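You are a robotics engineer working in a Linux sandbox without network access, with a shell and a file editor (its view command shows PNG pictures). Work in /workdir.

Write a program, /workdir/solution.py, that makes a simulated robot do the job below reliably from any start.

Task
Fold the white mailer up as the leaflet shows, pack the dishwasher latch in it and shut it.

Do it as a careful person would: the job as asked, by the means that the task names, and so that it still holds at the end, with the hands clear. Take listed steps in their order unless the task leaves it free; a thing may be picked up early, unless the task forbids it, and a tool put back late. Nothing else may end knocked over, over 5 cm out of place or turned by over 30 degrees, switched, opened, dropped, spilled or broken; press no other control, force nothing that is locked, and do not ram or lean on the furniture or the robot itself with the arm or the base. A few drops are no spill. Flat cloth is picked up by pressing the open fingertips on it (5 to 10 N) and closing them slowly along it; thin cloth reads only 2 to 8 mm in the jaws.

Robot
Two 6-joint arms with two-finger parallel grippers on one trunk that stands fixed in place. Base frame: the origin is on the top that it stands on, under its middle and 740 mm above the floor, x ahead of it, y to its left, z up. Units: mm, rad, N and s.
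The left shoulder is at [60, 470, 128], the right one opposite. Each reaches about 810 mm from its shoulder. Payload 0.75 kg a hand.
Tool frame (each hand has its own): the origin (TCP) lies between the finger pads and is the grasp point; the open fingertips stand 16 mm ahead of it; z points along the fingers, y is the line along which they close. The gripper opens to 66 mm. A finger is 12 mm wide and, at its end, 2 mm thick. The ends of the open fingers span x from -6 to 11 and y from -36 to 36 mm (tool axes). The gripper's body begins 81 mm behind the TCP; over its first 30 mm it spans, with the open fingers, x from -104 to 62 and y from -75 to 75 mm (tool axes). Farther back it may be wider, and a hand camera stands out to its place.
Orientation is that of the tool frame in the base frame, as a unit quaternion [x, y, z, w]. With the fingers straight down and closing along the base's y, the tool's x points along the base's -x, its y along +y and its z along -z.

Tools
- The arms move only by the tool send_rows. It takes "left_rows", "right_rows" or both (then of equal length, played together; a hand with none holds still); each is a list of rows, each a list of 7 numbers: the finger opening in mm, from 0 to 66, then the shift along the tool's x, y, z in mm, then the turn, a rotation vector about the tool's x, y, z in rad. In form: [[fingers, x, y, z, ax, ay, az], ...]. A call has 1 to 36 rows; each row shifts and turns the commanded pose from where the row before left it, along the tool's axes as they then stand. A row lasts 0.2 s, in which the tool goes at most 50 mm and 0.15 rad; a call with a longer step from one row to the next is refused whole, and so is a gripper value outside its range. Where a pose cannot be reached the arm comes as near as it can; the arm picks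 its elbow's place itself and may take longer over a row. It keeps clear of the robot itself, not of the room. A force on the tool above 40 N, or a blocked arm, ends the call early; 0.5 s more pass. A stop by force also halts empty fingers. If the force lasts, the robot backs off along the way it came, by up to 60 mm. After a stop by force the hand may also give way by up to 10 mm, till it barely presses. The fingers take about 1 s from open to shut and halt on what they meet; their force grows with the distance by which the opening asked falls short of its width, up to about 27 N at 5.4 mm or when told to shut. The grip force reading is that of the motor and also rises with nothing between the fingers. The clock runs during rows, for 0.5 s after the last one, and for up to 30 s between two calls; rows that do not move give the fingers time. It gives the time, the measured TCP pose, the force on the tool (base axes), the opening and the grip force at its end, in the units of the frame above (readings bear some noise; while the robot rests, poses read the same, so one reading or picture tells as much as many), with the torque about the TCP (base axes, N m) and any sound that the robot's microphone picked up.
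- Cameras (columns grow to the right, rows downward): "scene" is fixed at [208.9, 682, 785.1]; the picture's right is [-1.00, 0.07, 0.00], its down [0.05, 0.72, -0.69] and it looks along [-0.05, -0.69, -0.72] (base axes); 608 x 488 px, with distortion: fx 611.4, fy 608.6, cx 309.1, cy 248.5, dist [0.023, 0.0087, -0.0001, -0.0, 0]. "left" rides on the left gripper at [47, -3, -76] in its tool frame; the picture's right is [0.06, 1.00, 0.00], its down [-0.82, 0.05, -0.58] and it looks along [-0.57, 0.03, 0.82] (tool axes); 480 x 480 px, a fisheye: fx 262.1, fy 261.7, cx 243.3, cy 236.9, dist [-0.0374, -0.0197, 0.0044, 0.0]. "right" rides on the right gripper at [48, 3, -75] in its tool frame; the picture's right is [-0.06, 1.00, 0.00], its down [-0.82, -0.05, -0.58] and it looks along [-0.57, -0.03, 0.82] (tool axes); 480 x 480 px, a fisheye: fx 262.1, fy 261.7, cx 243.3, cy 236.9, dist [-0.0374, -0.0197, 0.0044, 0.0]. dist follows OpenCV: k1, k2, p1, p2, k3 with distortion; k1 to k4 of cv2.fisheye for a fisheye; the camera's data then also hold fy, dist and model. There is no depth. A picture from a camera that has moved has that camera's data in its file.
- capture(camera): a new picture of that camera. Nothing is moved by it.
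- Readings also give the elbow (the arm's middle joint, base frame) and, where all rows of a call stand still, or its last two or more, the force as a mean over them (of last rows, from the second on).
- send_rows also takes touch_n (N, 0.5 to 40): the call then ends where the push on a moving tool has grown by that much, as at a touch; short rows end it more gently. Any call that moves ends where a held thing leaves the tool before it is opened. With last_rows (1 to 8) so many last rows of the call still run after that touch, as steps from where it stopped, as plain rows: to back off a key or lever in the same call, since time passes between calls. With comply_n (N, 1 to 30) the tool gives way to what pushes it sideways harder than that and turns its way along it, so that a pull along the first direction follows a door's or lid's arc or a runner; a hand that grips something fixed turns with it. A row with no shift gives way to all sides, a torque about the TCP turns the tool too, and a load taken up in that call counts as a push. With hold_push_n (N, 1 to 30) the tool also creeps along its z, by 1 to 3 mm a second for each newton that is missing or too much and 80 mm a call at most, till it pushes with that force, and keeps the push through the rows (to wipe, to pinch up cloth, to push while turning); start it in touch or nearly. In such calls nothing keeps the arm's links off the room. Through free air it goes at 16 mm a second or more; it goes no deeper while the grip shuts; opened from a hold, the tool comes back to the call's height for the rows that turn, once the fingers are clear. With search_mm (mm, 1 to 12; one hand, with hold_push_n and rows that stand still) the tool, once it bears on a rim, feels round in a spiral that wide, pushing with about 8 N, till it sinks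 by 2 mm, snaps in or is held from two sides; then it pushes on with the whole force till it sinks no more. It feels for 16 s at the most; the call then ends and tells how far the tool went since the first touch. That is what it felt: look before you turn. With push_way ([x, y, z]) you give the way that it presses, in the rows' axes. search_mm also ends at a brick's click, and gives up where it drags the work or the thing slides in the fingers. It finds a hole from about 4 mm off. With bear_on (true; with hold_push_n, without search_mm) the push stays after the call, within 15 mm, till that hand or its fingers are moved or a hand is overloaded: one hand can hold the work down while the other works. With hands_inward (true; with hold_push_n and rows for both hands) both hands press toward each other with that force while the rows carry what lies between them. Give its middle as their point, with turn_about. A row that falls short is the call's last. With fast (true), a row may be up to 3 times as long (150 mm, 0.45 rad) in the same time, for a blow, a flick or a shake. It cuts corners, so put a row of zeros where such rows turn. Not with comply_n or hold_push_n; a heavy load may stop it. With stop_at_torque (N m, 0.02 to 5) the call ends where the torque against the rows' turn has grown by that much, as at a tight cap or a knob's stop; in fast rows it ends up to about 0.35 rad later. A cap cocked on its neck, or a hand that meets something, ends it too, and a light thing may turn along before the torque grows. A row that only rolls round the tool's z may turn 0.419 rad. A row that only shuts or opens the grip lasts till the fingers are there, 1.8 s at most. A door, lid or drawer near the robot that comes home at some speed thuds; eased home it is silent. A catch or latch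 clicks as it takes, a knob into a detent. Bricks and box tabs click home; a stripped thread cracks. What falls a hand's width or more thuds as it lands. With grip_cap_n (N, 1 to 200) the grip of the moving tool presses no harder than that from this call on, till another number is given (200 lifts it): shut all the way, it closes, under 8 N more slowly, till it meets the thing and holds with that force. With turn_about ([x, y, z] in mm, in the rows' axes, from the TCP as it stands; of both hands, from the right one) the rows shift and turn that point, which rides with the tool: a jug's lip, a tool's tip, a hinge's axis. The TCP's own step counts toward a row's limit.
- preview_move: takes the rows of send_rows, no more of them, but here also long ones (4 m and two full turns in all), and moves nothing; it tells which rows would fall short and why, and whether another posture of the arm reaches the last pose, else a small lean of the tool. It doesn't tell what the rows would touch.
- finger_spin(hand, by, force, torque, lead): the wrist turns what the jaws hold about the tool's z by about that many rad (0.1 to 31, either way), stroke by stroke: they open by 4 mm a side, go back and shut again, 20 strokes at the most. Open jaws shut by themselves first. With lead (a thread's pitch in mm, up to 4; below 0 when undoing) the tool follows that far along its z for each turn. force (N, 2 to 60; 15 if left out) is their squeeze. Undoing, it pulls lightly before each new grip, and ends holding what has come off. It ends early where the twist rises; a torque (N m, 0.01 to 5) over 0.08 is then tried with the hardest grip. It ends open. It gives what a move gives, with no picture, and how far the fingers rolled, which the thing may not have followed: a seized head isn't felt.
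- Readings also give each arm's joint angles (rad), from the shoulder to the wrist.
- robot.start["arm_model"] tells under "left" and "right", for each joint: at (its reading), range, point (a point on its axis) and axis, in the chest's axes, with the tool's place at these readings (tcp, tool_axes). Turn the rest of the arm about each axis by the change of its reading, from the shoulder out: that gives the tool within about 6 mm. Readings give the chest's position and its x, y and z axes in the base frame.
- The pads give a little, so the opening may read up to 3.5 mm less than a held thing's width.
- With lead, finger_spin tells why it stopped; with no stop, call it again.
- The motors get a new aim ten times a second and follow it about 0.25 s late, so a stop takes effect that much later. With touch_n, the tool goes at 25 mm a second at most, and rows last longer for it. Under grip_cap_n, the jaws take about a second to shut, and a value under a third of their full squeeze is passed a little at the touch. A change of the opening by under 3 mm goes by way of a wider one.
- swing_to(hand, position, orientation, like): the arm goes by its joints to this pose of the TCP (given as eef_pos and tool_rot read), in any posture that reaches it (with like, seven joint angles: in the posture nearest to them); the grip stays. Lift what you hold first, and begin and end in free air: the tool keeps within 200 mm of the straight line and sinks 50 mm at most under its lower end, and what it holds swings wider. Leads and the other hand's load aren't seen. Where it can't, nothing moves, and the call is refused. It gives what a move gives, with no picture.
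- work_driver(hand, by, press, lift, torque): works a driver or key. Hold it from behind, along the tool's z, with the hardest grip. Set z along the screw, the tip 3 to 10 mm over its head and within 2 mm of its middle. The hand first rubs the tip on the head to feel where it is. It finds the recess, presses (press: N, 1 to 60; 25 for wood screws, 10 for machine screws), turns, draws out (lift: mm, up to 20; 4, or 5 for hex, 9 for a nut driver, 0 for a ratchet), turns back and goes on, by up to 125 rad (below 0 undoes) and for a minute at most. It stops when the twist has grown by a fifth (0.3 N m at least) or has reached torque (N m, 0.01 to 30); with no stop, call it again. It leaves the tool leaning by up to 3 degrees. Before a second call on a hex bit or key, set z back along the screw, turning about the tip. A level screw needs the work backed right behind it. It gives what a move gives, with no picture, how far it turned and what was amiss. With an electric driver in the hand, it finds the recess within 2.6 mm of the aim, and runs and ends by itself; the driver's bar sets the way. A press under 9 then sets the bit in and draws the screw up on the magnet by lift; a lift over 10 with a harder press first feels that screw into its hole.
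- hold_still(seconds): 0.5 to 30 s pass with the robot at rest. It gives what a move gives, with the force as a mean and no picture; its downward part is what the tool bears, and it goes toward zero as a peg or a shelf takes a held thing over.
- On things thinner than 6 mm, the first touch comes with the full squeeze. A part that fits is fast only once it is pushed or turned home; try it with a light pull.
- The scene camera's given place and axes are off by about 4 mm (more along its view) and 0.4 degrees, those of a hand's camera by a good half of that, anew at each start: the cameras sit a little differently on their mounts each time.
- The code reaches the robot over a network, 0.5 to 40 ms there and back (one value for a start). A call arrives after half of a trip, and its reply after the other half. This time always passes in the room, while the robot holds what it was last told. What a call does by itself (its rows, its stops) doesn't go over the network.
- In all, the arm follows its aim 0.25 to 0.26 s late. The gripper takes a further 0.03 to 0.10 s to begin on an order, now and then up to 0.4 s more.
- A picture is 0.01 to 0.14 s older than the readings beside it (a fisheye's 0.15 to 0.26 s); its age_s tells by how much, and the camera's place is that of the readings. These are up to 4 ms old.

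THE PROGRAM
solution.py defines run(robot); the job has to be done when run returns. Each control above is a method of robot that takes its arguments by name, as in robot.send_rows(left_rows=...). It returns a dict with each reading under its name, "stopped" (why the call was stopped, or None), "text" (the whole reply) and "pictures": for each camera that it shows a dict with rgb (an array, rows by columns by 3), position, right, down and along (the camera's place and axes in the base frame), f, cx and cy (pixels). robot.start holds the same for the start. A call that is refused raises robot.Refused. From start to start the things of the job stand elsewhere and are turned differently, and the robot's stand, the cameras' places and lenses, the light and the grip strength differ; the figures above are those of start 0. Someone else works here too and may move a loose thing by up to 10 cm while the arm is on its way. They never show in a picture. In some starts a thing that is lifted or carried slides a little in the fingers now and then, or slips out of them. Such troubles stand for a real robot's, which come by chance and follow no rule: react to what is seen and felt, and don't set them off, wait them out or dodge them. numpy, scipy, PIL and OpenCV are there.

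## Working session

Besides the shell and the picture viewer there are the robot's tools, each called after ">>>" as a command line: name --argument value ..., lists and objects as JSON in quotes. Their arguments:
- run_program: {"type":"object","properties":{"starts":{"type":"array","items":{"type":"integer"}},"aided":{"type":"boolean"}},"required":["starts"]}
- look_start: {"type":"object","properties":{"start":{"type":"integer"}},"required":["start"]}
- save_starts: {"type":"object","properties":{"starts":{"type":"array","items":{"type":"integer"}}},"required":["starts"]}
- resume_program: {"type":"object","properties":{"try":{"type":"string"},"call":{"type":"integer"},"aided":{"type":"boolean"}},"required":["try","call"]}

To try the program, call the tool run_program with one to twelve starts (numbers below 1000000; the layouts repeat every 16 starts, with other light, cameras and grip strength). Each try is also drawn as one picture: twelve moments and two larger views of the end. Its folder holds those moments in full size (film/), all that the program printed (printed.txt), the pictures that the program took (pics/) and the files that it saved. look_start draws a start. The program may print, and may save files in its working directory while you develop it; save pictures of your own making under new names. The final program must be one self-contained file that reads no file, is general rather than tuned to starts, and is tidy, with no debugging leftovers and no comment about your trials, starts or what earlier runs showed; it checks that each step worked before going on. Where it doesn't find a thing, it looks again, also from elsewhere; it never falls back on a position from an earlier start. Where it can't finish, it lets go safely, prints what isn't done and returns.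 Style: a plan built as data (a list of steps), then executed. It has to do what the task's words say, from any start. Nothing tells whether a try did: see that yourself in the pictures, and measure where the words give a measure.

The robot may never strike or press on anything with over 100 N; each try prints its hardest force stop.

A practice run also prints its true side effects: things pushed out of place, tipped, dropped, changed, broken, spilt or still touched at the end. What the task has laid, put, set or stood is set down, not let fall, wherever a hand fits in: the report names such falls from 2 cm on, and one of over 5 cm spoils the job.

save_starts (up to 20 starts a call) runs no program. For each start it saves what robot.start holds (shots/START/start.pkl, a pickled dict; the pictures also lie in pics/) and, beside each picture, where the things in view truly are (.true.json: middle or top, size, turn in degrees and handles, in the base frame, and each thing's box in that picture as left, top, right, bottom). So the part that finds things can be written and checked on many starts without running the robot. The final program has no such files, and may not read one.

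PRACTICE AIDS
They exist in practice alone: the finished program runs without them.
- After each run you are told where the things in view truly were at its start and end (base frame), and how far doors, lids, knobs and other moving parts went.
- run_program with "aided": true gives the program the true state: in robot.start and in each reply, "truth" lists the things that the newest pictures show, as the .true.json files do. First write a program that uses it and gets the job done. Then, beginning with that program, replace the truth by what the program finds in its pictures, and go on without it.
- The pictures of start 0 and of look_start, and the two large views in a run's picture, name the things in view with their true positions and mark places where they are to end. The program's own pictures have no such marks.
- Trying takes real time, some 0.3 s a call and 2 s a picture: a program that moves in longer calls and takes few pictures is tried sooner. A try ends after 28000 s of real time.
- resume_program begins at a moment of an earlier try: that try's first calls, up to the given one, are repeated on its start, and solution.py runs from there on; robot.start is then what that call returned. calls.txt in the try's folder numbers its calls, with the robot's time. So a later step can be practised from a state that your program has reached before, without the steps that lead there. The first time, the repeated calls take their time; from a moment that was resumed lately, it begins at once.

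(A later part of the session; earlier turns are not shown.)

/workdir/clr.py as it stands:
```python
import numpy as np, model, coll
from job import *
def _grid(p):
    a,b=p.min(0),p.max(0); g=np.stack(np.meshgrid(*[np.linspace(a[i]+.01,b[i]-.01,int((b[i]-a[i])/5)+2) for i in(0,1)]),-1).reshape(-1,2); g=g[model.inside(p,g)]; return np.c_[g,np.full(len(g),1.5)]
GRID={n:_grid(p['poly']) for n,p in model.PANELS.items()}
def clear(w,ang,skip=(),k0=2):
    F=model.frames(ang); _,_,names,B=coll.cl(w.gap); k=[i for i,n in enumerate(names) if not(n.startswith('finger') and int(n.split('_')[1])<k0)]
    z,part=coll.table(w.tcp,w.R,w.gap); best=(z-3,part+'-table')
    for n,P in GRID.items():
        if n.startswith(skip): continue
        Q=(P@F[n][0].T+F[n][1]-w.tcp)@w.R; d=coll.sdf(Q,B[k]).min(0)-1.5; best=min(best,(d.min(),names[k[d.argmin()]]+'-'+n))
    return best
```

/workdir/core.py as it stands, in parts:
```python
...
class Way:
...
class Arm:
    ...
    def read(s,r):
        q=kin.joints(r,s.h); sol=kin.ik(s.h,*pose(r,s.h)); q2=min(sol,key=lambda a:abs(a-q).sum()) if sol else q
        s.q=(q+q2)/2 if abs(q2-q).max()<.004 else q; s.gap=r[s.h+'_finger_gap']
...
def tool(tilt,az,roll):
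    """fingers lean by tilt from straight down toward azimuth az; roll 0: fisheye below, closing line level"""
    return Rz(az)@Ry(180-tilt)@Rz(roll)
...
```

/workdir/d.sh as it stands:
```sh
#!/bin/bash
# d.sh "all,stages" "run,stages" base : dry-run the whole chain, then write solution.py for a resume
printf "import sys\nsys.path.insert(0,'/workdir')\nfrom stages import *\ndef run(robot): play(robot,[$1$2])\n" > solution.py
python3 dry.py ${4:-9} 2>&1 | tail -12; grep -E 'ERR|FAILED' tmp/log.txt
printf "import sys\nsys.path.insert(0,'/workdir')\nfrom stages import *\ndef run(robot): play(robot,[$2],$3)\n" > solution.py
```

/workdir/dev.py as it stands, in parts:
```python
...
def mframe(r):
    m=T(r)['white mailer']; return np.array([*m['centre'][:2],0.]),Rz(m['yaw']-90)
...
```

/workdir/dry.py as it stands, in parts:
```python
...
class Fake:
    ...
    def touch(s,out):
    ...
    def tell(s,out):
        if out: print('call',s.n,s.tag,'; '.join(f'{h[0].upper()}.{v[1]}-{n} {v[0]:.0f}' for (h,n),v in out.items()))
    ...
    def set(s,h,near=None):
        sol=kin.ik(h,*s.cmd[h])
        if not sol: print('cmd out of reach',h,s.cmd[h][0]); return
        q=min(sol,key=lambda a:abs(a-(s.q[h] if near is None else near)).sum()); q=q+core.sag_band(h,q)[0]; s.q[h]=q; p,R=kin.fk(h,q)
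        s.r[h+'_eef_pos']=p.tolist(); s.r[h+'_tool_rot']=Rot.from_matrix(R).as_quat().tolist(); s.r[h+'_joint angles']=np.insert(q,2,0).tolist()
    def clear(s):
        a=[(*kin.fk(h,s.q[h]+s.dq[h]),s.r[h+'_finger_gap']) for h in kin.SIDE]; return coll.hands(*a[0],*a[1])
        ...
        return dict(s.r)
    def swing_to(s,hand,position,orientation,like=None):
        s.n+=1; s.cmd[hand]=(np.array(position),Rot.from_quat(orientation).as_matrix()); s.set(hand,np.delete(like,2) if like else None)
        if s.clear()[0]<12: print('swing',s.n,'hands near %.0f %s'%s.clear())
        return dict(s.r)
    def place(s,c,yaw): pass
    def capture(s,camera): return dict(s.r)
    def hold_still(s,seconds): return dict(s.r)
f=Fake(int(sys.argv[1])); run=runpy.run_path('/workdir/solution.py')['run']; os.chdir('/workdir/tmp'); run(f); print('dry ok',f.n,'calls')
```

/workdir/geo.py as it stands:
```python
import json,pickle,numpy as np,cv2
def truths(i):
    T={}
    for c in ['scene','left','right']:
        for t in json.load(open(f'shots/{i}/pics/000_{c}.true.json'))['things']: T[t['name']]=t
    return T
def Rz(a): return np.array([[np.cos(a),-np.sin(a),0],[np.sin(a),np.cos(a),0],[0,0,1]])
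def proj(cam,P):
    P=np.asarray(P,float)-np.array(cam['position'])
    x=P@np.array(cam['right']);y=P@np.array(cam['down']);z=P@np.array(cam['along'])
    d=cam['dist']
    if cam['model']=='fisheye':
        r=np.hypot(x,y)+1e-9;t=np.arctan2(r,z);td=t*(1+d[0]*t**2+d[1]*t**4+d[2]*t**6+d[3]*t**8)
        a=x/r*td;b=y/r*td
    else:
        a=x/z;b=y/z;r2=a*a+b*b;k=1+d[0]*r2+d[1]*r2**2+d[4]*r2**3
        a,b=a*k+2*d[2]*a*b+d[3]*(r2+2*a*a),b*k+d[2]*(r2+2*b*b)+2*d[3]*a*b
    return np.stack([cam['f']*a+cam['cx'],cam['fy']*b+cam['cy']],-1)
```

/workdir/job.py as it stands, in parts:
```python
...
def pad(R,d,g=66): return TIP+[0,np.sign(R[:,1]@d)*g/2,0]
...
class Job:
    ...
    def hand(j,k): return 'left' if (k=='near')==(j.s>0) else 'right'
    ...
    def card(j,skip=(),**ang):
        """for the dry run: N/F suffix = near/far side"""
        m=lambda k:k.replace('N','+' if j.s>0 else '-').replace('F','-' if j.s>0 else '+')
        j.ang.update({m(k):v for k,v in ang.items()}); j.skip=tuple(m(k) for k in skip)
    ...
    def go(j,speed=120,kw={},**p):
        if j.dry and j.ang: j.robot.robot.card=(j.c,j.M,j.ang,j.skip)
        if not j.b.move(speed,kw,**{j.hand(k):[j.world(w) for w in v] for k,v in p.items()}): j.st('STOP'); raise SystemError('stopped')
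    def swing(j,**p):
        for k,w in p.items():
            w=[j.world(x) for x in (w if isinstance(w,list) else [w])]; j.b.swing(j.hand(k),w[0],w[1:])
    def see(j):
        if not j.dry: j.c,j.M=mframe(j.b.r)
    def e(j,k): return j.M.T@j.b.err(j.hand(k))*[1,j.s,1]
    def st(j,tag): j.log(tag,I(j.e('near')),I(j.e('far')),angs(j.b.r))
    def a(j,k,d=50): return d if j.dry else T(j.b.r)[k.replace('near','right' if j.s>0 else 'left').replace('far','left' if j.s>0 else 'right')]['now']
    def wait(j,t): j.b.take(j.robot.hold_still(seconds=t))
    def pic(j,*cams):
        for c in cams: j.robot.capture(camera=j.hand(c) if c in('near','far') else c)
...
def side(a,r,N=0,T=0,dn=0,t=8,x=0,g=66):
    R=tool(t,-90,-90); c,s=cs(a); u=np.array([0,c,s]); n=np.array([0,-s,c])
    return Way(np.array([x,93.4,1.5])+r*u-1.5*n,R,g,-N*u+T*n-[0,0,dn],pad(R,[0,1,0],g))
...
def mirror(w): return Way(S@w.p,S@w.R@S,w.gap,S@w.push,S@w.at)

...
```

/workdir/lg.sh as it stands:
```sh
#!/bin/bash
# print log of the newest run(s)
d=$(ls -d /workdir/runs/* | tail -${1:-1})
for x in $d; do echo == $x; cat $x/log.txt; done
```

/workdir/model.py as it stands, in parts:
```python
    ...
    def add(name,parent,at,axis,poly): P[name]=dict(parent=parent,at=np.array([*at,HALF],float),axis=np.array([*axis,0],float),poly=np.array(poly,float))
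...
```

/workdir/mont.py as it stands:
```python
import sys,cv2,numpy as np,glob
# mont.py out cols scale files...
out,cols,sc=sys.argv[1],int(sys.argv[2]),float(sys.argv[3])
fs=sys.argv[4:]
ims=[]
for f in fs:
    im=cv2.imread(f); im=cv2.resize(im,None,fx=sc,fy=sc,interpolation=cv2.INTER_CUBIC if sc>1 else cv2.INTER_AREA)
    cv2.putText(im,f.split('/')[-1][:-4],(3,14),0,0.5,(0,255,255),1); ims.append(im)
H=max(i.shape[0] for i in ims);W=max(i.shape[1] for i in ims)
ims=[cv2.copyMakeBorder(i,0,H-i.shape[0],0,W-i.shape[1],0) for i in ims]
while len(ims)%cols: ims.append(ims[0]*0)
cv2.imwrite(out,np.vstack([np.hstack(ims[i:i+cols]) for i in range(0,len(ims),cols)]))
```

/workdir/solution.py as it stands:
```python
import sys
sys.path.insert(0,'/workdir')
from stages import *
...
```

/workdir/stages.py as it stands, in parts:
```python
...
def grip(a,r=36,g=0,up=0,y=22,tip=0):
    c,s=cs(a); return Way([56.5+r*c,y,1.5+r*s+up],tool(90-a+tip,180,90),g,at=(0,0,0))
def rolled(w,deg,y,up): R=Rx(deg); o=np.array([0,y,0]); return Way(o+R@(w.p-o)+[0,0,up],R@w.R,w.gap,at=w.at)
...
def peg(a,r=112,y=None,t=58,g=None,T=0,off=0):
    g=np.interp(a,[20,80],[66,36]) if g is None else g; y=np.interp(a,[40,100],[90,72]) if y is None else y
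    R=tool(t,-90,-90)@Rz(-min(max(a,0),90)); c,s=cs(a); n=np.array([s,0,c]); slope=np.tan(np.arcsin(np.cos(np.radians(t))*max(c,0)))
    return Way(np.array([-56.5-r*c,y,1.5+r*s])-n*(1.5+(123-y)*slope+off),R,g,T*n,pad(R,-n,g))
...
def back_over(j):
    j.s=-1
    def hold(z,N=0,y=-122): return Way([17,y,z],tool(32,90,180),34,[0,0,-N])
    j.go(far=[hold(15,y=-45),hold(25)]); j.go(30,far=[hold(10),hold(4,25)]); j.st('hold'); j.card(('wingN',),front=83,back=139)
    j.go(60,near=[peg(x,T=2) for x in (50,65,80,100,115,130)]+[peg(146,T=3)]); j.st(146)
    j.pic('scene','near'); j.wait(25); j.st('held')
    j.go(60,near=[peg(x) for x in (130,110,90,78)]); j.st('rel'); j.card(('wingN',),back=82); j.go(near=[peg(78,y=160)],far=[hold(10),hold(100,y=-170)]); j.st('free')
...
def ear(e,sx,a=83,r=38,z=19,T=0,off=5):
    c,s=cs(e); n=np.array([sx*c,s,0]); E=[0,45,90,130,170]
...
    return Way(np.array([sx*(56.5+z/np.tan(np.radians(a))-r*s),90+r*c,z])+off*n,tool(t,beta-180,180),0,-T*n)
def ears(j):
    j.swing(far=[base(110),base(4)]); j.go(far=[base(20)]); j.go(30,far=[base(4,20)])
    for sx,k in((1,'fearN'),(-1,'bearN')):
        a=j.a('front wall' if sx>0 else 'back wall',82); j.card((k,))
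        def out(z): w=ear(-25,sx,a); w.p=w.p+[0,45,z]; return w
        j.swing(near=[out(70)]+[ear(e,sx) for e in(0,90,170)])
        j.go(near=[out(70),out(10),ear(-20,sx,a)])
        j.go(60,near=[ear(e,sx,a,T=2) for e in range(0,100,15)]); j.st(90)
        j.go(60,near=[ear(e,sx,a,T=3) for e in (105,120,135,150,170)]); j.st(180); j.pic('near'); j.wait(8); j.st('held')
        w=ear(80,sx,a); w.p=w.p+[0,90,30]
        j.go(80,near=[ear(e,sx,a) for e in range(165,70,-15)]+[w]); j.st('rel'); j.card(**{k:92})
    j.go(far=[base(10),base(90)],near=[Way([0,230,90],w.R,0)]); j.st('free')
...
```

>>> resume_program --try "042_start9" --call 50 --aided true

```text
start 9: the program crashed; ended at 169 s after 12 calls; force stops 0; side effects: none; picture: runs/043_start9/film.png
truly, at the start (base frame, mm): white mailer middle [239.0, -42.0, 2.0], turned 101.0 degrees; dishwasher latch middle [283.0, 200.0, 12.0], turned 150.0 degrees; white mailer inside top [235.0, -43.0, 3.0], turned 101.0 degrees; white mailer left front ear middle [340.0, -138.0, 2.0], turned to -0.0 degrees (shut 90.0, open 0.0); white mailer left outer wall middle [262.0, -159.0, 2.0], turned to -0.0 degrees (shut 90.0, open 0.0); white mailer front wall middle [319.0, -26.0, 2.0], turned to 0.0 degrees (shut 90.0, open 0.0); white mailer left wall top middle [268.0, -187.0, 2.0], turned to 0.0 degrees (shut 90.0, open 0.0); white mailer left inner wall middle [273.0, -215.0, 2.0], turned to 0.0 degrees (shut 90.0, open 0.0); white mailer left back ear middle [182.0, -170.0, 2.0], turned to 0.0 degrees (shut 90.0, open 0.0); white mailer right front ear middle [295.0, 86.0, 2.0], turned to -0.0 degrees (shut 90.0, open 0.0); white mailer back wall middle [158.0, -58.0, 2.0], turned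 to -0.0 degrees (shut 90.0, open 0.0); white mailer right inner wall middle [204.0, 131.0, 2.0], turned to 0.0 degrees (shut 90.0, open 0.0); white mailer right wall top middle [209.0, 103.0, 2.0], turned to 0.0 degrees (shut 90.0, open 0.0); white mailer right outer wall middle [215.0, 75.0, 2.0], turned to -0.0 degrees (shut 90.0, open 0.0); white mailer left lid wing middle [98.0, -173.0, 2.0], turned to 0.0 degrees (shut 90.0, open 0.0); white mailer lid middle [79.0, -74.0, 2.0], turned to -0.0 degrees (shut 90.0, open 0.0)
truly, at the end (base frame, mm): white mailer middle [212.0, -105.0, 2.0], turned 130.0 degrees; dishwasher latch middle [283.0, 200.0, 12.0], turned 150.0 degrees; white mailer inside top [209.0, -108.0, 3.0], turned 130.0 degrees; white mailer left lid wing middle [228.0, -223.0, 109.0], turned to 4.2 degrees (shut 90.0, open 0.0); white mailer left back ear middle [239.0, -232.0, 25.0], turned to -5.8 degrees (shut 90.0, open 0.0); white mailer left inner wall middle [326.0, -239.0, 2.0], turned to -0.0 degrees (shut 90.0, open 0.0); white mailer left wall top middle [308.0, -218.0, 2.0], turned to 0.1 degrees (shut 90.0, open 0.0); white mailer left outer wall middle [289.0, -196.0, 2.0], turned to 0.0 degrees (shut 90.0, open 0.0); white mailer left front ear middle [331.0, -153.0, 26.0], turned to -0.7 degrees (shut 90.0, open 0.0); white mailer right inner wall middle [97.0, 29.0, 2.0], turned to -0.0 degrees (shut 90.0, open 0.0); white mailer lid middle [162.0, -147.0, 107.0], turned to 1.4 degrees (shut 90.0, open 0.0); white mailer tuck flap middle [158.0, -150.0, 184.0], turned to 0.1 degrees (shut 90.0, open 0.0); white mailer right wall top middle [116.0, 7.0, 2.0], turned to 0.9 degrees (shut 90.0, open 0.0); white mailer right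 lid wing middle [97.0, -71.0, 109.0], turned to -0.2 degrees (shut 90.0, open 0.0); white mailer back wall middle [167.0, -143.0, 27.0], turned to 84.8 degrees (shut 90.0, open 0.0); white mailer right front ear middle [183.0, 21.0, 26.0], turned to -0.7 degrees (shut 90.0, open 0.0)
truly, parts that move: white mailer left front ear turns from 90 (shut) to 0 (open) degrees: -0 at the start, -0.7 to -0 on the way, -0.7 at the end; white mailer left outer wall turns from 90 (shut) to 0 (open) degrees: -0 at the start, -0 to -0 on the way, 0 at the end; white mailer front wall turns from 90 (shut) to 0 (open) degrees: 0 at the start, 0 to 88.5 on the way, 82.7 at the end; white mailer left wall top turns from 90 (shut) to 0 (open) degrees: 0 at the start, 0 to 0.1 on the way, 0.1 at the end; white mailer left inner wall turns from 90 (shut) to 0 (open) degrees: 0 at the start, 0 to 0 on the way, -0 at the end; white mailer left back ear turns from 90 (shut) to 0 (open) degrees: 0 at the start, -5.8 to 0 on the way, -5.8 at the end; white mailer right front ear turns from 90 (shut) to 0 (open) degrees: -0 at the start, -0.7 to -0 on the way, -0.7 at the end; white mailer back wall turns from 90 (shut) to 0 (open) degrees: -0 at the start, -0 to 84.9 on the way, 84.8 at the end
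Traceback (most recent call last):
  File "solution.py", line 4, in run
    def run(robot): play(robot,[back_over,to_b,ears_p],50)
                    ~~~~^^^^^^^^^^^^^^^^^^^^^^^^^^^^^^^^^^
  File "/workdir/job.py", line 18, in play
    if s(j) is False: j.log('FAILED'); return
       ~^^^
  File "/workdir/stages.py", line 49, in to_b
    def to_b(j): j.s=-1; j.go(far=[Way([20,-260,130],tool(32,90,180),40)]); move_box(j,(215,-110),-25)
                                                                            ~~~~~~~~^^^^^^^^^^^^^^^^^^
  File "/workdir/stages.py", line 48, in move_box
    a=j.a('front wall',82); j.card(('front',)); j.swing(near=[grip(a,100,40),grip(a)]); carry(j,c,yaw); j.card()
  File "/workdir/job.py", line 47, in a
    def a(j,k,d=50): return d if j.dry else T(j.b.r)[k.replace('near','right' if j.s>0 else 'left').replace('far','left' if j.s>0 else 'right')]['now']
                                            ~~~~~~~~^^^^^^^^^^^^^^^^^^^^^^^^^^^^^^^^^^^^^^^^^^^^^^^^^^^^^^^^^^^^^^^^^^^^^^^^^^^^^^^^^^^^^^^^^^^^
KeyError: 'front wall'
```

```bash
cd /workdir && ./lg.sh
```

```text
== /workdir/runs/043_start9
-- back_over after call 53
hold [0 -0 1] [2 -3 -0] (211,-106) y40 BW=38 FW=83 LLW=7
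146 [-3 1 2] [2 -3 -0] (211,-106) y40 FW=83 LLW=3 L=10 RBE=-5
held [0 0 0] [2 -3 -0] (212,-105) y40 FW=83 LLW=3 L=6 RBE=-17
rel [-2 -0 -0] [2 -3 -0] (212,-105) y40 BW=85 FW=83 LBE=-6 LLW=4 RBE=-6
free [-0 0 -0] [0 -0 -0] (212,-105) y40 LBE=-6 LLW=4 RBE=-6
-- to_b after call 61
```

```bash
cd /workdir && python3 - <<'E'
s=open('job.py').read()
s=s.replace("""    def a(j,k,d=50): return d if j.dry else T(j.b.r)[k.replace('near','right' if j.s>0 else 'left').replace('far','left' if j.s>0 else 'right')]['now']""",
"""    def a(j,k,d=50): return d if j.dry else T(j.b.r).get(k.replace('near','right' if j.s>0 else 'left').replace('far','left' if j.s>0 else 'right'),{'now':d})['now']""")
s=s.replace("if not j.dry: j.c,j.M=mframe(j.b.r)\n    def e","if not j.dry and 'white mailer' in T(j.b.r): j.c,j.M=mframe(j.b.r)\n    def e")
open('job.py','w').write(s)
s=open('stages.py').read()
s=s.replace("peg(146,T=3)","peg(142,T=3)").replace("j.pic('near'); j.wait(8)","j.pic('near','far'); j.wait(8)")
open('stages.py','w').write(s)
E
./d.sh to_edge,front_up,to_a,back_up,back_over, to_b,ears_p 61 | tail -1
```

```text
dry ok 72 calls
```

>>> resume_program --try "043_start9" --call 61 --aided true

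```text
start 9: the program ran to its end; ended at 218 s after 29 calls; force stops 1, the hardest at 48 N; side effects: mailer right back ear is still touched; picture: runs/044_start9/film.png
truly, at the start (base frame, mm): white mailer middle [239.0, -42.0, 2.0], turned 101.0 degrees; dishwasher latch middle [283.0, 200.0, 12.0], turned 150.0 degrees; white mailer inside top [235.0, -43.0, 3.0], turned 101.0 degrees; white mailer left front ear middle [340.0, -138.0, 2.0], turned to -0.0 degrees (shut 90.0, open 0.0); white mailer left outer wall middle [262.0, -159.0, 2.0], turned to -0.0 degrees (shut 90.0, open 0.0); white mailer front wall middle [319.0, -26.0, 2.0], turned to 0.0 degrees (shut 90.0, open 0.0); white mailer left wall top middle [268.0, -187.0, 2.0], turned to 0.0 degrees (shut 90.0, open 0.0); white mailer left inner wall middle [273.0, -215.0, 2.0], turned to 0.0 degrees (shut 90.0, open 0.0); white mailer left back ear middle [182.0, -170.0, 2.0], turned to 0.0 degrees (shut 90.0, open 0.0); white mailer right front ear middle [295.0, 86.0, 2.0], turned to -0.0 degrees (shut 90.0, open 0.0); white mailer back wall middle [158.0, -58.0, 2.0], turned to -0.0 degrees (shut 90.0, open 0.0); white mailer right inner wall middle [204.0, 131.0, 2.0], turned to 0.0 degrees (shut 90.0, open 0.0); white mailer right wall top middle [209.0, 103.0, 2.0], turned to 0.0 degrees (shut 90.0, open 0.0); white mailer right outer wall middle [215.0, 75.0, 2.0], turned to -0.0 degrees (shut 90.0, open 0.0); white mailer left lid wing middle [98.0, -173.0, 2.0], turned to 0.0 degrees (shut 90.0, open 0.0); white mailer lid middle [79.0, -74.0, 2.0], turned to -0.0 degrees (shut 90.0, open 0.0)
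truly, at the end (base frame, mm): white mailer middle [231.0, -129.0, 2.0], turned 49.0 degrees; dishwasher latch middle [283.0, 200.0, 12.0], turned 150.0 degrees; white mailer inside top [228.0, -126.0, 3.0], turned 49.0 degrees; white mailer right back ear middle [271.0, -13.0, 25.0], turned to 18.9 degrees (shut 90.0, open 0.0); white mailer right outer wall middle [310.0, -39.0, 2.0], turned to 0.1 degrees (shut 90.0, open 0.0); white mailer back wall middle [190.0, -93.0, 27.0], turned to 94.8 degrees (shut 90.0, open 0.0); white mailer right wall top middle [329.0, -18.0, 2.0], turned to 1.2 degrees (shut 90.0, open 0.0); white mailer front wall middle [277.0, -169.0, 26.0], turned to 78.7 degrees (shut 90.0, open 0.0); white mailer left outer wall middle [152.0, -218.0, 2.0], turned to 0.7 degrees (shut 90.0, open 0.0); white mailer right inner wall middle [347.0, 4.0, 3.0], turned to 0.6 degrees (shut 90.0, open 0.0); white mailer left back ear middle [112.0, -177.0, 26.0], turned to -5.8 degrees (shut 90.0, open 0.0); white mailer left front ear middle [201.0, -255.0, 25.0], turned to -0.6 degrees (shut 90.0, open 0.0); white mailer right lid wing middle [266.0, -41.0, 107.0], turned to 67.3 degrees (shut 90.0, open 0.0); white mailer left wall top middle [133.0, -240.0, 2.0], turned to 0.1 degrees (shut 90.0, open 0.0); white mailer lid middle [195.0, -97.0, 107.0], turned to -0.5 degrees (shut 90.0, open 0.0); white mailer left lid wing middle [128.0, -172.0, 109.0], turned to -2.6 degrees (shut 90.0, open 0.0)
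truly, parts that move: white mailer left front ear turns from 90 (shut) to 0 (open) degrees: -0 at the start, -0.7 to -0 on the way, -0.6 at the end; white mailer left outer wall turns from 90 (shut) to 0 (open) degrees: -0 at the start, -0 to 2.3 on the way, 0.7 at the end; white mailer front wall turns from 90 (shut) to 0 (open) degrees: 0 at the start, 0 to 82.7 on the way, 78.7 at the end; white mailer left wall top turns from 90 (shut) to 0 (open) degrees: 0 at the start, 0 to 0.1 on the way, 0.1 at the end; white mailer left inner wall turns from 90 (shut) to 0 (open) degrees: 0 at the start, 0 to 0 on the way, -0 at the end; white mailer left back ear turns from 90 (shut) to 0 (open) degrees: 0 at the start, -5.8 to 0 on the way, -5.8 at the end; white mailer right front ear turns from 90 (shut) to 0 (open) degrees: -0 at the start, -2.9 to -0 on the way, -1.3 at the end; white mailer back wall turns from 90 (shut) to 0 (open) degrees: -0 at the start, -0 to 109.4 on the way, 94.8 at the end
STOP stopped in row 3 (right hand): the force on the tool passed its limit at 48 N (the readings are from after the stop); the commanded pose is now the measured one
```

```bash
cd /workdir && ./lg.sh
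```

```text
== /workdir/runs/044_start9
-- to_b after call 64
lifted [0 -1 -0] [2 -0 -1] (212,-104) y40 t5 BW=84 FW=78 LBE=-6 LLW=4
carried [0 0 0] [-0 -2 -1] (215,-112) y-25 BW=83 FW=82 LBE=-6 LLW=4
-- ears_p after call 73
90 [-1 -2 -0] [2 -4 0] (223,-112) y-32 BW=85 FW=79 LBE=-6 RBE=-6 RLW=16
180 [13 11 3] [2 -4 0] (223,-112) y-32 BW=85 FW=79 LBE=-6 RBE=-6 RLW=112
held [12 10 4] [1 -4 0] (223,-112) y-32 BW=84 FW=79 LBE=-6 RBE=-6 RLW=116
rel [1 1 0] [1 -4 0] (223,-112) y-32 BW=73 FW=79 LBE=-6 RBE=-6
90 [9 22 0] [3 -6 1] (226,-116) y-35 t2 BW=109 FW=79 LBE=-6 LLW=-3 LOW=2 L=-2 RBE=29 RLW=67 ROW=-9 RWT=7
STOP [0 0 0] [4 -7 2] (231,-129) y-41 BW=95 FW=79 LBE=-6 LLW=-3 RBE=19 RLW=67
ERR stopped
```

```bash
cd /workdir
ls runs/044_start9/pics runs/044_start9/film; tail -32 runs/044_start9/calls.txt | cut -c1-60 | tr '\n' ';'; sed -n '/^def base/,$p' stages.py; python3 mont.py tmp/m.png 2 1 $(ls runs/044_start9/pics/*.png | tail -2)
```

```text
runs/044_start9/film:
00_122s.png
01_130s.png
02_130s.png
03_161s.png
04_168s.png
05_177s.png
06_177s.png
07_186s.png
08_198s.png
09_212s.png
10_212s.png
11_218s.png

runs/044_start9/pics:
083_scene.json
083_scene.png
107_left.json
107_left.png
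108_right.json
108_right.png
59 160.8 s hold_still;60 164.7 s send_rows;61 167.6 s send_rows;62 167.7 s capture;63 168.4 s swing_to;64 169.2 s swing_to;65 171.0 s send_rows;66 172.8 s swing_to;67 173.5 s send_rows;68 174.8 s send_rows;69 176.6 s send_rows;70 177.3 s send_rows;71 180.1 s send_rows;72 181.0 s send_rows;73 183.3 s send_rows;74 184.7 s swing_to;75 186.4 s send_rows;76 187.8 s send_rows;77 189.3 s send_rows;78 192.5 s swing_to;79 194.3 s send_rows;80 196.1 s send_rows;81 198.2 s send_rows;82 200.0 s send_rows;83 200.0 s capture;84 200.0 s capture;85 208.5 s hold_still;86 211.7 s send_rows;87 213.0 s swing_to;88 214.7 s send_rows;89 217.4 s send_rows;90 218.5 s send_rows;def base(z,N=0,y=-38): return Way([-2,y,z],tool(24,135,180),0,[0,0,-N])
def ear(e,sx,a=83,r=38,z=19,T=0,off=5):
    c,s=cs(e); n=np.array([sx*c,s,0]); E=[0,45,90,130,170]
    beta=np.interp(e,E,[75,80,85,95,110] if sx>0 else [95,65,58,45,42]); t=np.interp(e,E,[32,32,34,36,42] if sx>0 else [42,38,36,34,38])
    return Way(np.array([sx*(56.5+z/np.tan(np.radians(a))-r*s),90+r*c,z])+off*n,tool(t,beta-180,180),0,-T*n)
def ears(j):
    j.swing(far=[base(110),base(4)]); j.go(far=[base(20)]); j.go(30,far=[base(4,20)])
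    for sx,k in((1,'fearN'),(-1,'bearN')):
        a=j.a('front wall' if sx>0 else 'back wall',82); j.card((k,))
        def out(z): w=ear(-25,sx,a); w.p=w.p+[0,45,z]; return w
        j.swing(near=[out(70)]+[ear(e,sx) for e in(0,90,170)])
        j.go(near=[out(70),out(10),ear(-20,sx,a)])
        j.go(60,near=[ear(e,sx,a,T=2) for e in range(0,100,15)]); j.st(90)
        j.go(60,near=[ear(e,sx,a,T=3) for e in (105,120,135,150,170)]); j.st(180); j.pic('near','far'); j.wait(8); j.st('held')
        w=ear(80,sx,a); w.p=w.p+[0,90,30]
        j.go(80,near=[ear(e,sx,a) for e in range(165,70,-15)]+[w]); j.st('rel'); j.card(**{k:92})
    j.go(far=[base(10),base(90)],near=[Way([0,230,90],w.R,0)]); j.st('free')
def ears_p(j): j.s=1; return ears(j)
```

View /workdir/runs/044_start9/film.png

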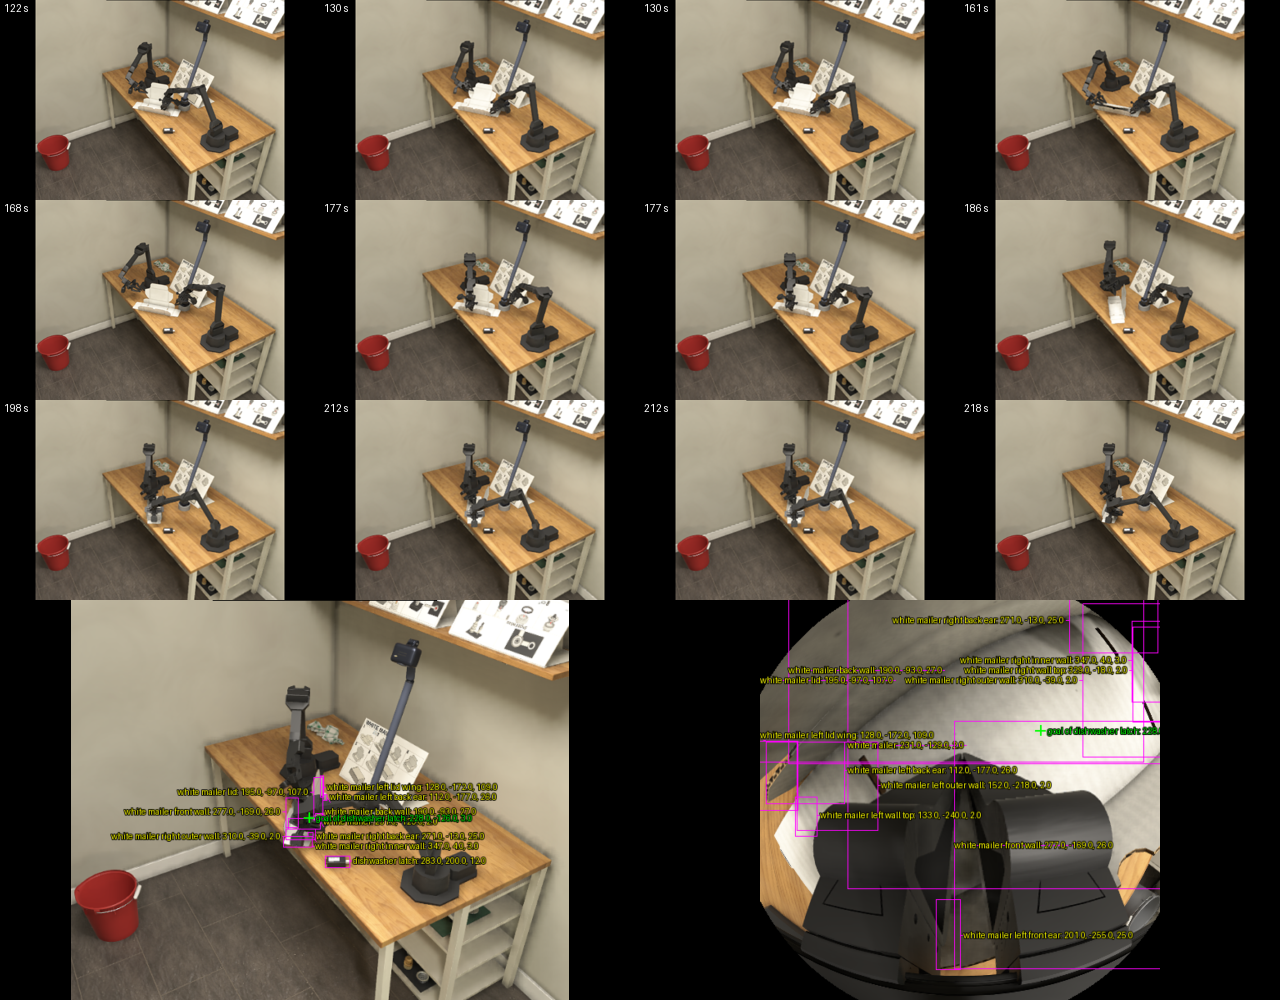

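```bash
cd /workdir && python3 - <<'E'
s=open('dry.py').read()
i=s.index("    def swing_to("); k=s.index("    def place(")
s=s[:i]+'''    def swing_to(s,hand,position,orientation,like=None):
        s.n+=1; q0=s.q[hand]; s.cmd[hand]=(np.array(position),Rot.from_quat(orientation).as_matrix()); s.set(hand,np.delete(like,2) if like else None); q1=s.q[hand]; out={}; worst=(99,'')
        for f in np.linspace(0,1,16): s.q[hand]=q0+f*(q1-q0); s.touch(out); worst=min(worst,s.clear())
        s.tell({(h,'SWING '+n):v for (h,n),v in out.items() if n!='singular'})
        if worst[0]<12: print('swing',s.n,s.tag,'hands near %.0f %s'%worst)
        return dict(s.r)
'''+s[k:]
open('dry.py','w').write(s)
s=open('job.py').read()
s=s.replace("    def swing(j,**p):\n","    def swing(j,**p):\n        if j.dry and j.ang: j.robot.robot.card=(j.c,j.M,j.ang,j.skip)\n")
open('job.py','w').write(s)
E
./d.sh to_edge,front_up,to_a,back_up,back_over, to_b,ears_p 61
```

```text
call 45 back_over R.finger1_3-lid 2
call 46 back_over R.finger1_3-lid 4
call 61 ears_p L.rail-SWING tuck -8; L.finger-1_5-SWING wing+ -5; L.finger-1_8-SWING lid 1
call 66 ears_p L.finger-1_3-front 4
call 68 ears_p L.eye-wing+ 5
call 70 ears_p L.finger-1_4-fear+ -1; L.rail-front 3; L.finger1_3-back 3
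call 71 ears_p L.finger-1_4-fear+ 4
dry ok 72 calls
```

```bash
cd /workdir && python3 - <<'E'
s=open('job.py').read()
s=s.replace("    def see(j):","""    def park(j,k):
        h=j.hand(k); w=Way([330,190,150],tool(10,-90,-90),j.b.arm[h].way.gap)
        if j.dry and j.ang: j.robot.robot.card=(j.c,j.M,j.ang,j.skip)
        if h=='right': w=mirror(w); w.p[1]=-310
        j.b.swing(h,w)
    def see(j):""")
open('job.py','w').write(s)
s=open('stages.py').read()
s=s.replace("j.go(far=[Way([20,-260,130],tool(32,90,180),40)]); move_box","j.go(far=[Way([90,-230,140],tool(32,90,180),34)]); j.park('far'); move_box")
s=s.replace("j.go(30,far=[base(4,20)])","j.go(30,far=[base(4,20)]); j.st('hold')")
s=s.replace("j.go(near=[out(70),out(10),ear(-20,sx,a)])","j.see(); j.go(near=[out(70),out(10),ear(-20,sx,a)]); j.st('at')")
open('stages.py','w').write(s)
E
./d.sh to_edge,front_up,to_a,back_up,back_over, to_b,ears_p 61
```

```text
call 45 back_over R.finger1_3-lid 2
call 46 back_over R.finger1_3-lid 4
call 67 ears_p L.finger-1_3-front 4
call 69 ears_p L.eye-wing+ 5
call 71 ears_p L.finger-1_4-fear+ -1; L.rail-front 3; L.finger1_3-back 3
call 72 ears_p L.finger-1_4-fear+ 4
dry ok 73 calls
```

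>>> resume_program --try "043_start9" --call 61 --aided true

```text
start 9: the program ran to its end; ended at 234 s after 35 calls; force stops 0; side effects: none; picture: runs/045_start9/film.png
truly, at the start (base frame, mm): white mailer middle [239.0, -42.0, 2.0], turned 101.0 degrees; dishwasher latch middle [283.0, 200.0, 12.0], turned 150.0 degrees; white mailer inside top [235.0, -43.0, 3.0], turned 101.0 degrees; white mailer left front ear middle [340.0, -138.0, 2.0], turned to -0.0 degrees (shut 90.0, open 0.0); white mailer left outer wall middle [262.0, -159.0, 2.0], turned to -0.0 degrees (shut 90.0, open 0.0); white mailer front wall middle [319.0, -26.0, 2.0], turned to 0.0 degrees (shut 90.0, open 0.0); white mailer left wall top middle [268.0, -187.0, 2.0], turned to 0.0 degrees (shut 90.0, open 0.0); white mailer left inner wall middle [273.0, -215.0, 2.0], turned to 0.0 degrees (shut 90.0, open 0.0); white mailer left back ear middle [182.0, -170.0, 2.0], turned to 0.0 degrees (shut 90.0, open 0.0); white mailer right front ear middle [295.0, 86.0, 2.0], turned to -0.0 degrees (shut 90.0, open 0.0); white mailer back wall middle [158.0, -58.0, 2.0], turned to -0.0 degrees (shut 90.0, open 0.0); white mailer right inner wall middle [204.0, 131.0, 2.0], turned to 0.0 degrees (shut 90.0, open 0.0); white mailer right wall top middle [209.0, 103.0, 2.0], turned to 0.0 degrees (shut 90.0, open 0.0); white mailer right outer wall middle [215.0, 75.0, 2.0], turned to -0.0 degrees (shut 90.0, open 0.0); white mailer left lid wing middle [98.0, -173.0, 2.0], turned to 0.0 degrees (shut 90.0, open 0.0); white mailer lid middle [79.0, -74.0, 2.0], turned to -0.0 degrees (shut 90.0, open 0.0)
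truly, at the end (base frame, mm): white mailer middle [215.0, -108.0, 2.0], turned 66.0 degrees; dishwasher latch middle [283.0, 200.0, 12.0], turned 150.0 degrees; white mailer inside top [211.0, -107.0, 3.0], turned 66.0 degrees; white mailer lid middle [133.0, -71.0, 102.0], turned to 1.1 degrees (shut 90.0, open 0.0); white mailer left lid wing middle [92.0, -163.0, 104.0], turned to 4.3 degrees (shut 90.0, open 0.0); white mailer front wall middle [272.0, -134.0, 26.0], turned to 75.7 degrees (shut 90.0, open 0.0); white mailer back wall middle [156.0, -82.0, 26.0], turned to 71.2 degrees (shut 90.0, open 0.0); white mailer right inner wall middle [288.0, 52.0, 2.0], turned to -0.0 degrees (shut 90.0, open 0.0); white mailer left front ear middle [225.0, -239.0, 25.0], turned to -0.6 degrees (shut 90.0, open 0.0); white mailer left outer wall middle [166.0, -217.0, 2.0], turned to 0.1 degrees (shut 90.0, open 0.0); white mailer left back ear middle [107.0, -185.0, 24.0], turned to -5.8 degrees (shut 90.0, open 0.0); white mailer right wall top middle [276.0, 26.0, 2.0], turned to 0.9 degrees (shut 90.0, open 0.0); white mailer tuck flap middle [112.0, -61.0, 175.0], turned to 0.1 degrees (shut 90.0, open 0.0); white mailer left wall top middle [154.0, -243.0, 2.0], turned to 0.1 degrees (shut 90.0, open 0.0); white mailer right back ear middle [212.0, -14.0, 32.0], turned to 102.4 degrees (shut 90.0, open 0.0); white mailer right outer wall middle [264.0, 0.0, 2.0], turned to 0.2 degrees (shut 90.0, open 0.0)
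truly, parts that move: white mailer left front ear turns from 90 (shut) to 0 (open) degrees: -0 at the start, -0.7 to -0 on the way, -0.6 at the end; white mailer left outer wall turns from 90 (shut) to 0 (open) degrees: -0 at the start, -0 to 0.1 on the way, 0.1 at the end; white mailer front wall turns from 90 (shut) to 0 (open) degrees: 0 at the start, 0 to 84.1 on the way, 75.7 at the end; white mailer left wall top turns from 90 (shut) to 0 (open) degrees: 0 at the start, 0 to 0.1 on the way, 0.1 at the end; white mailer left inner wall turns from 90 (shut) to 0 (open) degrees: 0 at the start, 0 to 0 on the way, -0 at the end; white mailer left back ear turns from 90 (shut) to 0 (open) degrees: 0 at the start, -5.8 to 0 on the way, -5.8 at the end; white mailer right front ear turns from 90 (shut) to 0 (open) degrees: -0 at the start, -0.7 to 165.8 on the way, 79.3 at the end; white mailer back wall turns from 90 (shut) to 0 (open) degrees: -0 at the start, -0 to 86.7 on the way, 71.2 at the end
```

```bash
cd /workdir && ./lg.sh
```

```text
== /workdir/runs/045_start9
-- to_b after call 64
lifted [-0 -1 -0] [-0 1 1] (212,-104) y40 t5 BW=84 FW=78 LBE=-6 LLW=4 RBE=-6
carried [-0 0 -0] [1 1 1] (214,-111) y-24 BW=83 FW=82 LBE=-6 LLW=4
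-- ears_p after call 74
hold [2 -1 1] [-2 -8 0] (214,-110) y-24 BW=83 FW=82 LBE=-6 LLW=4 RBE=-6
at [-1 -1 0] [-2 -7 -0] (214,-110) y-24 BW=83 FW=82 LBE=-6 LLW=4
90 [1 1 -1] [-2 -7 0] (214,-110) y-24 BW=83 FW=84 LBE=-6 LLW=4 RBE=-6 RFE=91
180 [2 0 0] [-2 -7 0] (214,-110) y-24 BW=83 FW=75 LBE=-6 LLW=4 RBE=-6 RFE=166
held [1 -0 1] [-2 -7 -0] (214,-110) y-24 BW=83 FW=75 LBE=-6 LLW=4 RBE=-6 RFE=165
rel [1 0 -1] [-2 -7 -0] (214,-109) y-24 BW=83 FW=75 LBE=-6 LLW=4 RFE=98
at [-1 1 -1] [-2 -7 0] (214,-109) y-24 BW=83 FW=75 LBE=-6 LLW=4 RBE=-6
90 [1 1 0] [-2 -6 0] (214,-109) y-24 BW=87 FW=75 LBE=-6 LLW=4 RBE=91 RFE=98
180 [-0 2 -2] [-2 -6 0] (214,-109) y-24 BW=73 FW=75 LBE=-6 RBE=169 RFE=98
held [-3 1 -3] [-2 -6 0] (214,-109) y-24 BW=71 FW=75 LBE=-6 RBE=172 RFE=98
rel [1 0 -1] [-2 -6 0] (214,-109) y-24 BW=71 FW=76 LBE=-6 RBE=102 RFE=79
free [1 0 -0] [-1 0 1] (215,-108) y-24 BW=71 FW=76 LBE=-6 LLW=4 RBE=102
-- end after call 96
```

```bash
cd /workdir
cat >> stages.py <<'E'
def jaws(U,L,x=5,g=None):
    d=np.subtract(U,L); t=np.degrees(np.arctan2(d[1],-d[0])); R=tool(t,-90,-90); w=np.hypot(*d)
    return Way([x,*L],R,w if g is None else g,at=pad(R,[0,1,0],w))
def side_up(j,pivot=-201,roll=6):
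    a=j.a('front wall',80); g=lambda **k: mirror(grip(a,**k)); j.card(('front','outerN','topN','innerN'))
    j.swing(far=[g(r=100,g=40),g()],near=[side(15,150,t=40),side(5,70,t=50),side(90,42,t=55),jaws((84,22),(95,22))])
    j.go(far=[g(g=40)],near=[side(3,125,t=50)]); j.go(far=[g()]); j.go(40,far=[rolled(g(),roll,pivot,2)]); j.st('lifted')
    j.go(60,near=[side(5,75,t=50)]); j.go(40,far=[g()]); j.st('down'); j.go(far=[g(g=40),g(r=85,g=40)])
    j.swing(far=[base(90),base(4)]); j.go(far=[base(20)]); j.go(30,far=[base(4,25)]); j.st('hold')
    if j.a('near outer wall')<2: return False
    j.go(60,near=[side(22,60,0,1,t=50),side(45,44,0,3,t=45),side(70,42,0,4,t=35),side(92,42,0,6,t=25)]); j.st(92); j.pic('near'); j.wait(12)
    j.go(80,near=[side(70,42,t=35),side(45,44,t=45),side(25,60,t=50),side(15,115,t=50)]); j.st('rel')
    j.go(far=[base(10)])
def side_over(j):
    j.card(('front','outerN','topN','innerN'))
    def free(U): return jaws(U,np.add(U,(20,-35)))
    j.go(30,far=[base(4,25)]); j.go(near=[free((190,55))]); j.see()
    j.go(60,near=[free(u) for u in((152,58),(140,70),(122,79),(95,84))]); j.st('up')
    j.go(40,near=[free((76,80)),jaws((62,72),(94,42))]); j.st(60)
    j.go(40,near=[jaws((57,55),(94,40))]); j.st(90); j.pic('near')
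    j.go(40,near=[jaws((60,38),(94,35))]); j.st(120)
    j.go(40,near=[jaws((70,26),(95,27))]); j.st(150)
    j.go(40,near=[jaws((84,22),(95,22),g=0)]); j.wait(1); j.st(180); j.log(j.b.r['text'][-600:]); j.wait(5)
    j.go(40,near=[jaws((70,22),(108,22))]); j.st('open'); j.go(near=[jaws((70,110),(108,110))],far=[base(10),base(90)]); j.st('free'); j.pic('near','scene')
def side_p(j): j.s=1; return side_up(j)
def over_p(j): j.s=1; return side_over(j)
E
./d.sh to_edge,front_up,to_a,back_up,back_over,to_b,ears_p, side_p,over_p 96
```

```text
call 45 back_over R.finger1_3-lid 2
call 46 back_over R.finger1_3-lid 4
call 67 ears_p L.finger-1_3-front 4
call 69 ears_p L.eye-wing+ 5
call 71 ears_p L.finger-1_4-fear+ -1; L.rail-front 3; L.finger1_3-back 3
call 72 ears_p L.finger-1_4-fear+ 4
dry ok 100 calls
```

>>> resume_program --try "045_start9" --call 96 --aided true

```text
start 9: the program ran to its end; ended at 302 s after 37 calls; force stops 0; side effects: none; picture: runs/046_start9/film.png
truly, at the start (base frame, mm): white mailer middle [239.0, -42.0, 2.0], turned 101.0 degrees; dishwasher latch middle [283.0, 200.0, 12.0], turned 150.0 degrees; white mailer inside top [235.0, -43.0, 3.0], turned 101.0 degrees; white mailer left front ear middle [340.0, -138.0, 2.0], turned to -0.0 degrees (shut 90.0, open 0.0); white mailer left outer wall middle [262.0, -159.0, 2.0], turned to -0.0 degrees (shut 90.0, open 0.0); white mailer front wall middle [319.0, -26.0, 2.0], turned to 0.0 degrees (shut 90.0, open 0.0); white mailer left wall top middle [268.0, -187.0, 2.0], turned to 0.0 degrees (shut 90.0, open 0.0); white mailer left inner wall middle [273.0, -215.0, 2.0], turned to 0.0 degrees (shut 90.0, open 0.0); white mailer left back ear middle [182.0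, -170.0, 2.0], turned to 0.0 degrees (shut 90.0, open 0.0); white mailer right front ear middle [295.0, 86.0, 2.0], turned to -0.0 degrees (shut 90.0, open 0.0); white mailer back wall middle [158.0, -58.0, 2.0], turned to -0.0 degrees (shut 90.0, open 0.0); white mailer right inner wall middle [204.0, 131.0, 2.0], turned to 0.0 degrees (shut 90.0, open 0.0); white mailer right wall top middle [209.0, 103.0, 2.0], turned to 0.0 degrees (shut 90.0, open 0.0); white mailer right outer wall middle [215.0, 75.0, 2.0], turned to -0.0 degrees (shut 90.0, open 0.0); white mailer left lid wing middle [98.0, -173.0, 2.0], turned to 0.0 degrees (shut 90.0, open 0.0); white mailer lid middle [79.0, -74.0, 2.0], turned to -0.0 degrees (shut 90.0, open 0.0)
truly, at the end (base frame, mm): white mailer middle [216.0, -112.0, 2.0], turned 66.0 degrees; dishwasher latch middle [283.0, 200.0, 12.0], turned 150.0 degrees; white mailer inside top [213.0, -111.0, 3.0], turned 66.0 degrees; white mailer right inner wall middle [258.0, -16.0, 69.0], turned to 57.8 degrees (shut 90.0, open 0.0); white mailer right wall top middle [265.0, -1.0, 48.0], turned to 20.2 degrees (shut 90.0, open 0.0); white mailer right front ear middle [290.0, -50.0, 33.0], turned to 98.3 degrees (shut 90.0, open 0.0); white mailer right lid wing middle [169.0, 18.0, 102.0], turned to -0.1 degrees (shut 90.0, open 0.0); white mailer lid middle [129.0, -74.0, 100.0], turned to 0.6 degrees (shut 90.0, open 0.0); white mailer front wall middle [276.0, -139.0, 25.0], turned to 69.1 degrees (shut 90.0, open 0.0); white mailer right outer wall middle [259.0, -14.0, 23.0], turned to 56.9 degrees (shut 90.0, open 0.0); white mailer right back ear middle [211.0, -17.0, 33.0], turned to 102.5 degrees (shut 90.0, open 0.0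); white mailer left lid wing middle [89.0, -166.0, 102.0], turned to 4.3 degrees (shut 90.0, open 0.0); white mailer back wall middle [156.0, -86.0, 25.0], turned to 68.2 degrees (shut 90.0, open 0.0); white mailer left front ear middle [230.0, -243.0, 24.0], turned to -0.6 degrees (shut 90.0, open 0.0); white mailer left outer wall middle [168.0, -221.0, 2.0], turned to 0.7 degrees (shut 90.0, open 0.0); white mailer left back ear middle [108.0, -190.0, 23.0], turned to -5.7 degrees (shut 90.0, open 0.0)
truly, parts that move: white mailer left front ear turns from 90 (shut) to 0 (open) degrees: -0 at the start, -0.7 to -0 on the way, -0.6 at the end; white mailer left outer wall turns from 90 (shut) to 0 (open) degrees: -0 at the start, -0 to 2.2 on the way, 0.7 at the end; white mailer front wall turns from 90 (shut) to 0 (open) degrees: 0 at the start, 0 to 84.1 on the way, 69.1 at the end; white mailer left wall top turns from 90 (shut) to 0 (open) degrees: 0 at the start, 0 to 1 on the way, 1 at the end; white mailer left inner wall turns from 90 (shut) to 0 (open) degrees: 0 at the start, 0 to 0.7 on the way, 0.7 at the end; white mailer left back ear turns from 90 (shut) to 0 (open) degrees: 0 at the start, -5.8 to 0 on the way, -5.7 at the end; white mailer right front ear turns from 90 (shut) to 0 (open) degrees: -0 at the start, -0.7 to 165.8 on the way, 98.3 at the end; white mailer back wall turns from 90 (shut) to 0 (open) degrees: -0 at the start, -0 to 86.7 on the way, 68.2 at the end
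```

```bash
cd /workdir && ./lg.sh
```

```text
== /workdir/runs/046_start9
-- side_p after call 99
lifted [-1 -0 -1] [-0 -1 -2] (215,-110) y-24 t7 BW=71 FW=72 LBE=-6 LOW=2 RBE=102 RFE=79
down [-1 -0 -0] [1 0 1] (217,-108) y-24 t1 BW=71 FW=75 LBE=-6 RBE=102 RFE=79 RIW=4 ROW=9 RWT=4
hold [0 -1 0] [-3 -7 0] (215,-111) y-24 BW=72 FW=75 LBE=-6 RBE=102 RFE=79 RIW=4 ROW=10 RWT=5
92 [4 -1 3] [-3 -6 1] (215,-111) y-24 BW=72 FW=75 LBE=-6 RBE=102 RFE=89 ROW=89
rel [-1 -0 -2] [-3 -6 0] (215,-111) y-24 BW=72 FW=75 LBE=-6 RBE=102 RFE=98 ROW=46
-- over_p after call 118
up [0 1 -1] [-4 -3 0] (216,-111) y-24 BW=72 FW=75 LBE=-6 RBE=102 RFE=98 RIW=2 ROW=89 RWT=2
60 [1 1 2] [-4 -3 0] (216,-111) y-24 BW=71 FW=73 LBE=-6 RBE=135 RFE=142 RIW=12 ROW=101 RWT=23
90 [2 -2 4] [-3 -3 0] (216,-111) y-24 BW=70 FW=71 LBE=-6 RBE=126 RFE=129 RIW=12 ROW=100 RWT=56
120 [2 -5 12] [-4 -3 0] (216,-111) y-24 BW=69 FW=70 LBE=-6 RBE=125 RFE=128 RIW=50 ROW=100 RWT=42
150 [1 -10 22] [-4 -3 0] (216,-111) y-24 BW=68 FW=69 LBE=-6 RBE=120 RFE=124 RIW=72 ROW=100 RWT=28
180 [2 -13 28] [-4 -3 0] (216,-111) y-24 BW=67 FW=67 LBE=-6 RBE=115 RFE=117 RIW=96 ROW=99 RWT=6
ft_finger_gap: 19.5
left_finger_force: 33.0
left_joint angles: [1.204, 0.7, 0.0, 1.045, 0.014, 1.319, 0.757]
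left_elbow: [145.8, 247.1, 318.9]
right_eef_pos: [196.2, -154.2, 16.3]
right_tool_rot: [0.547, 0.812, 0.116, -0.165]
right_ft_force: [-1.7, 2.1, 23.1]
right_mean force: [-0.68, 1.94, 23.06]
right_wrist_torque: [0.09, 0.05, -0.01]
right_finger_gap: 0.0
right_finger_force: 25.8
right_joint angles: [0.974, 0.101, 0.0, 2.295, 0.62, 0.595, 1.665]
right_elbow: [109.9, -396.1, 420.0]
chest position: [0.1, 0.2, 128.0]
chest axes: [[1.0, 0.0, 0.0003], [0.0, 1.0, -0.0001], [-0.0003, 0.0001, 1.0]]
open [2 -8 27] [-4 -3 0] (216,-111) y-24 BW=70 FW=70 LBE=-6 RBE=124 RFE=125 RIW=74 ROW=100 RWT=26
free [0 0 3] [0 -1 -1] (216,-112) y-24 BW=68 FW=69 LBE=-6 LLW=4 RBE=102 RFE=98 RIW=58 ROW=57 RWT=20
-- end after call 133
```

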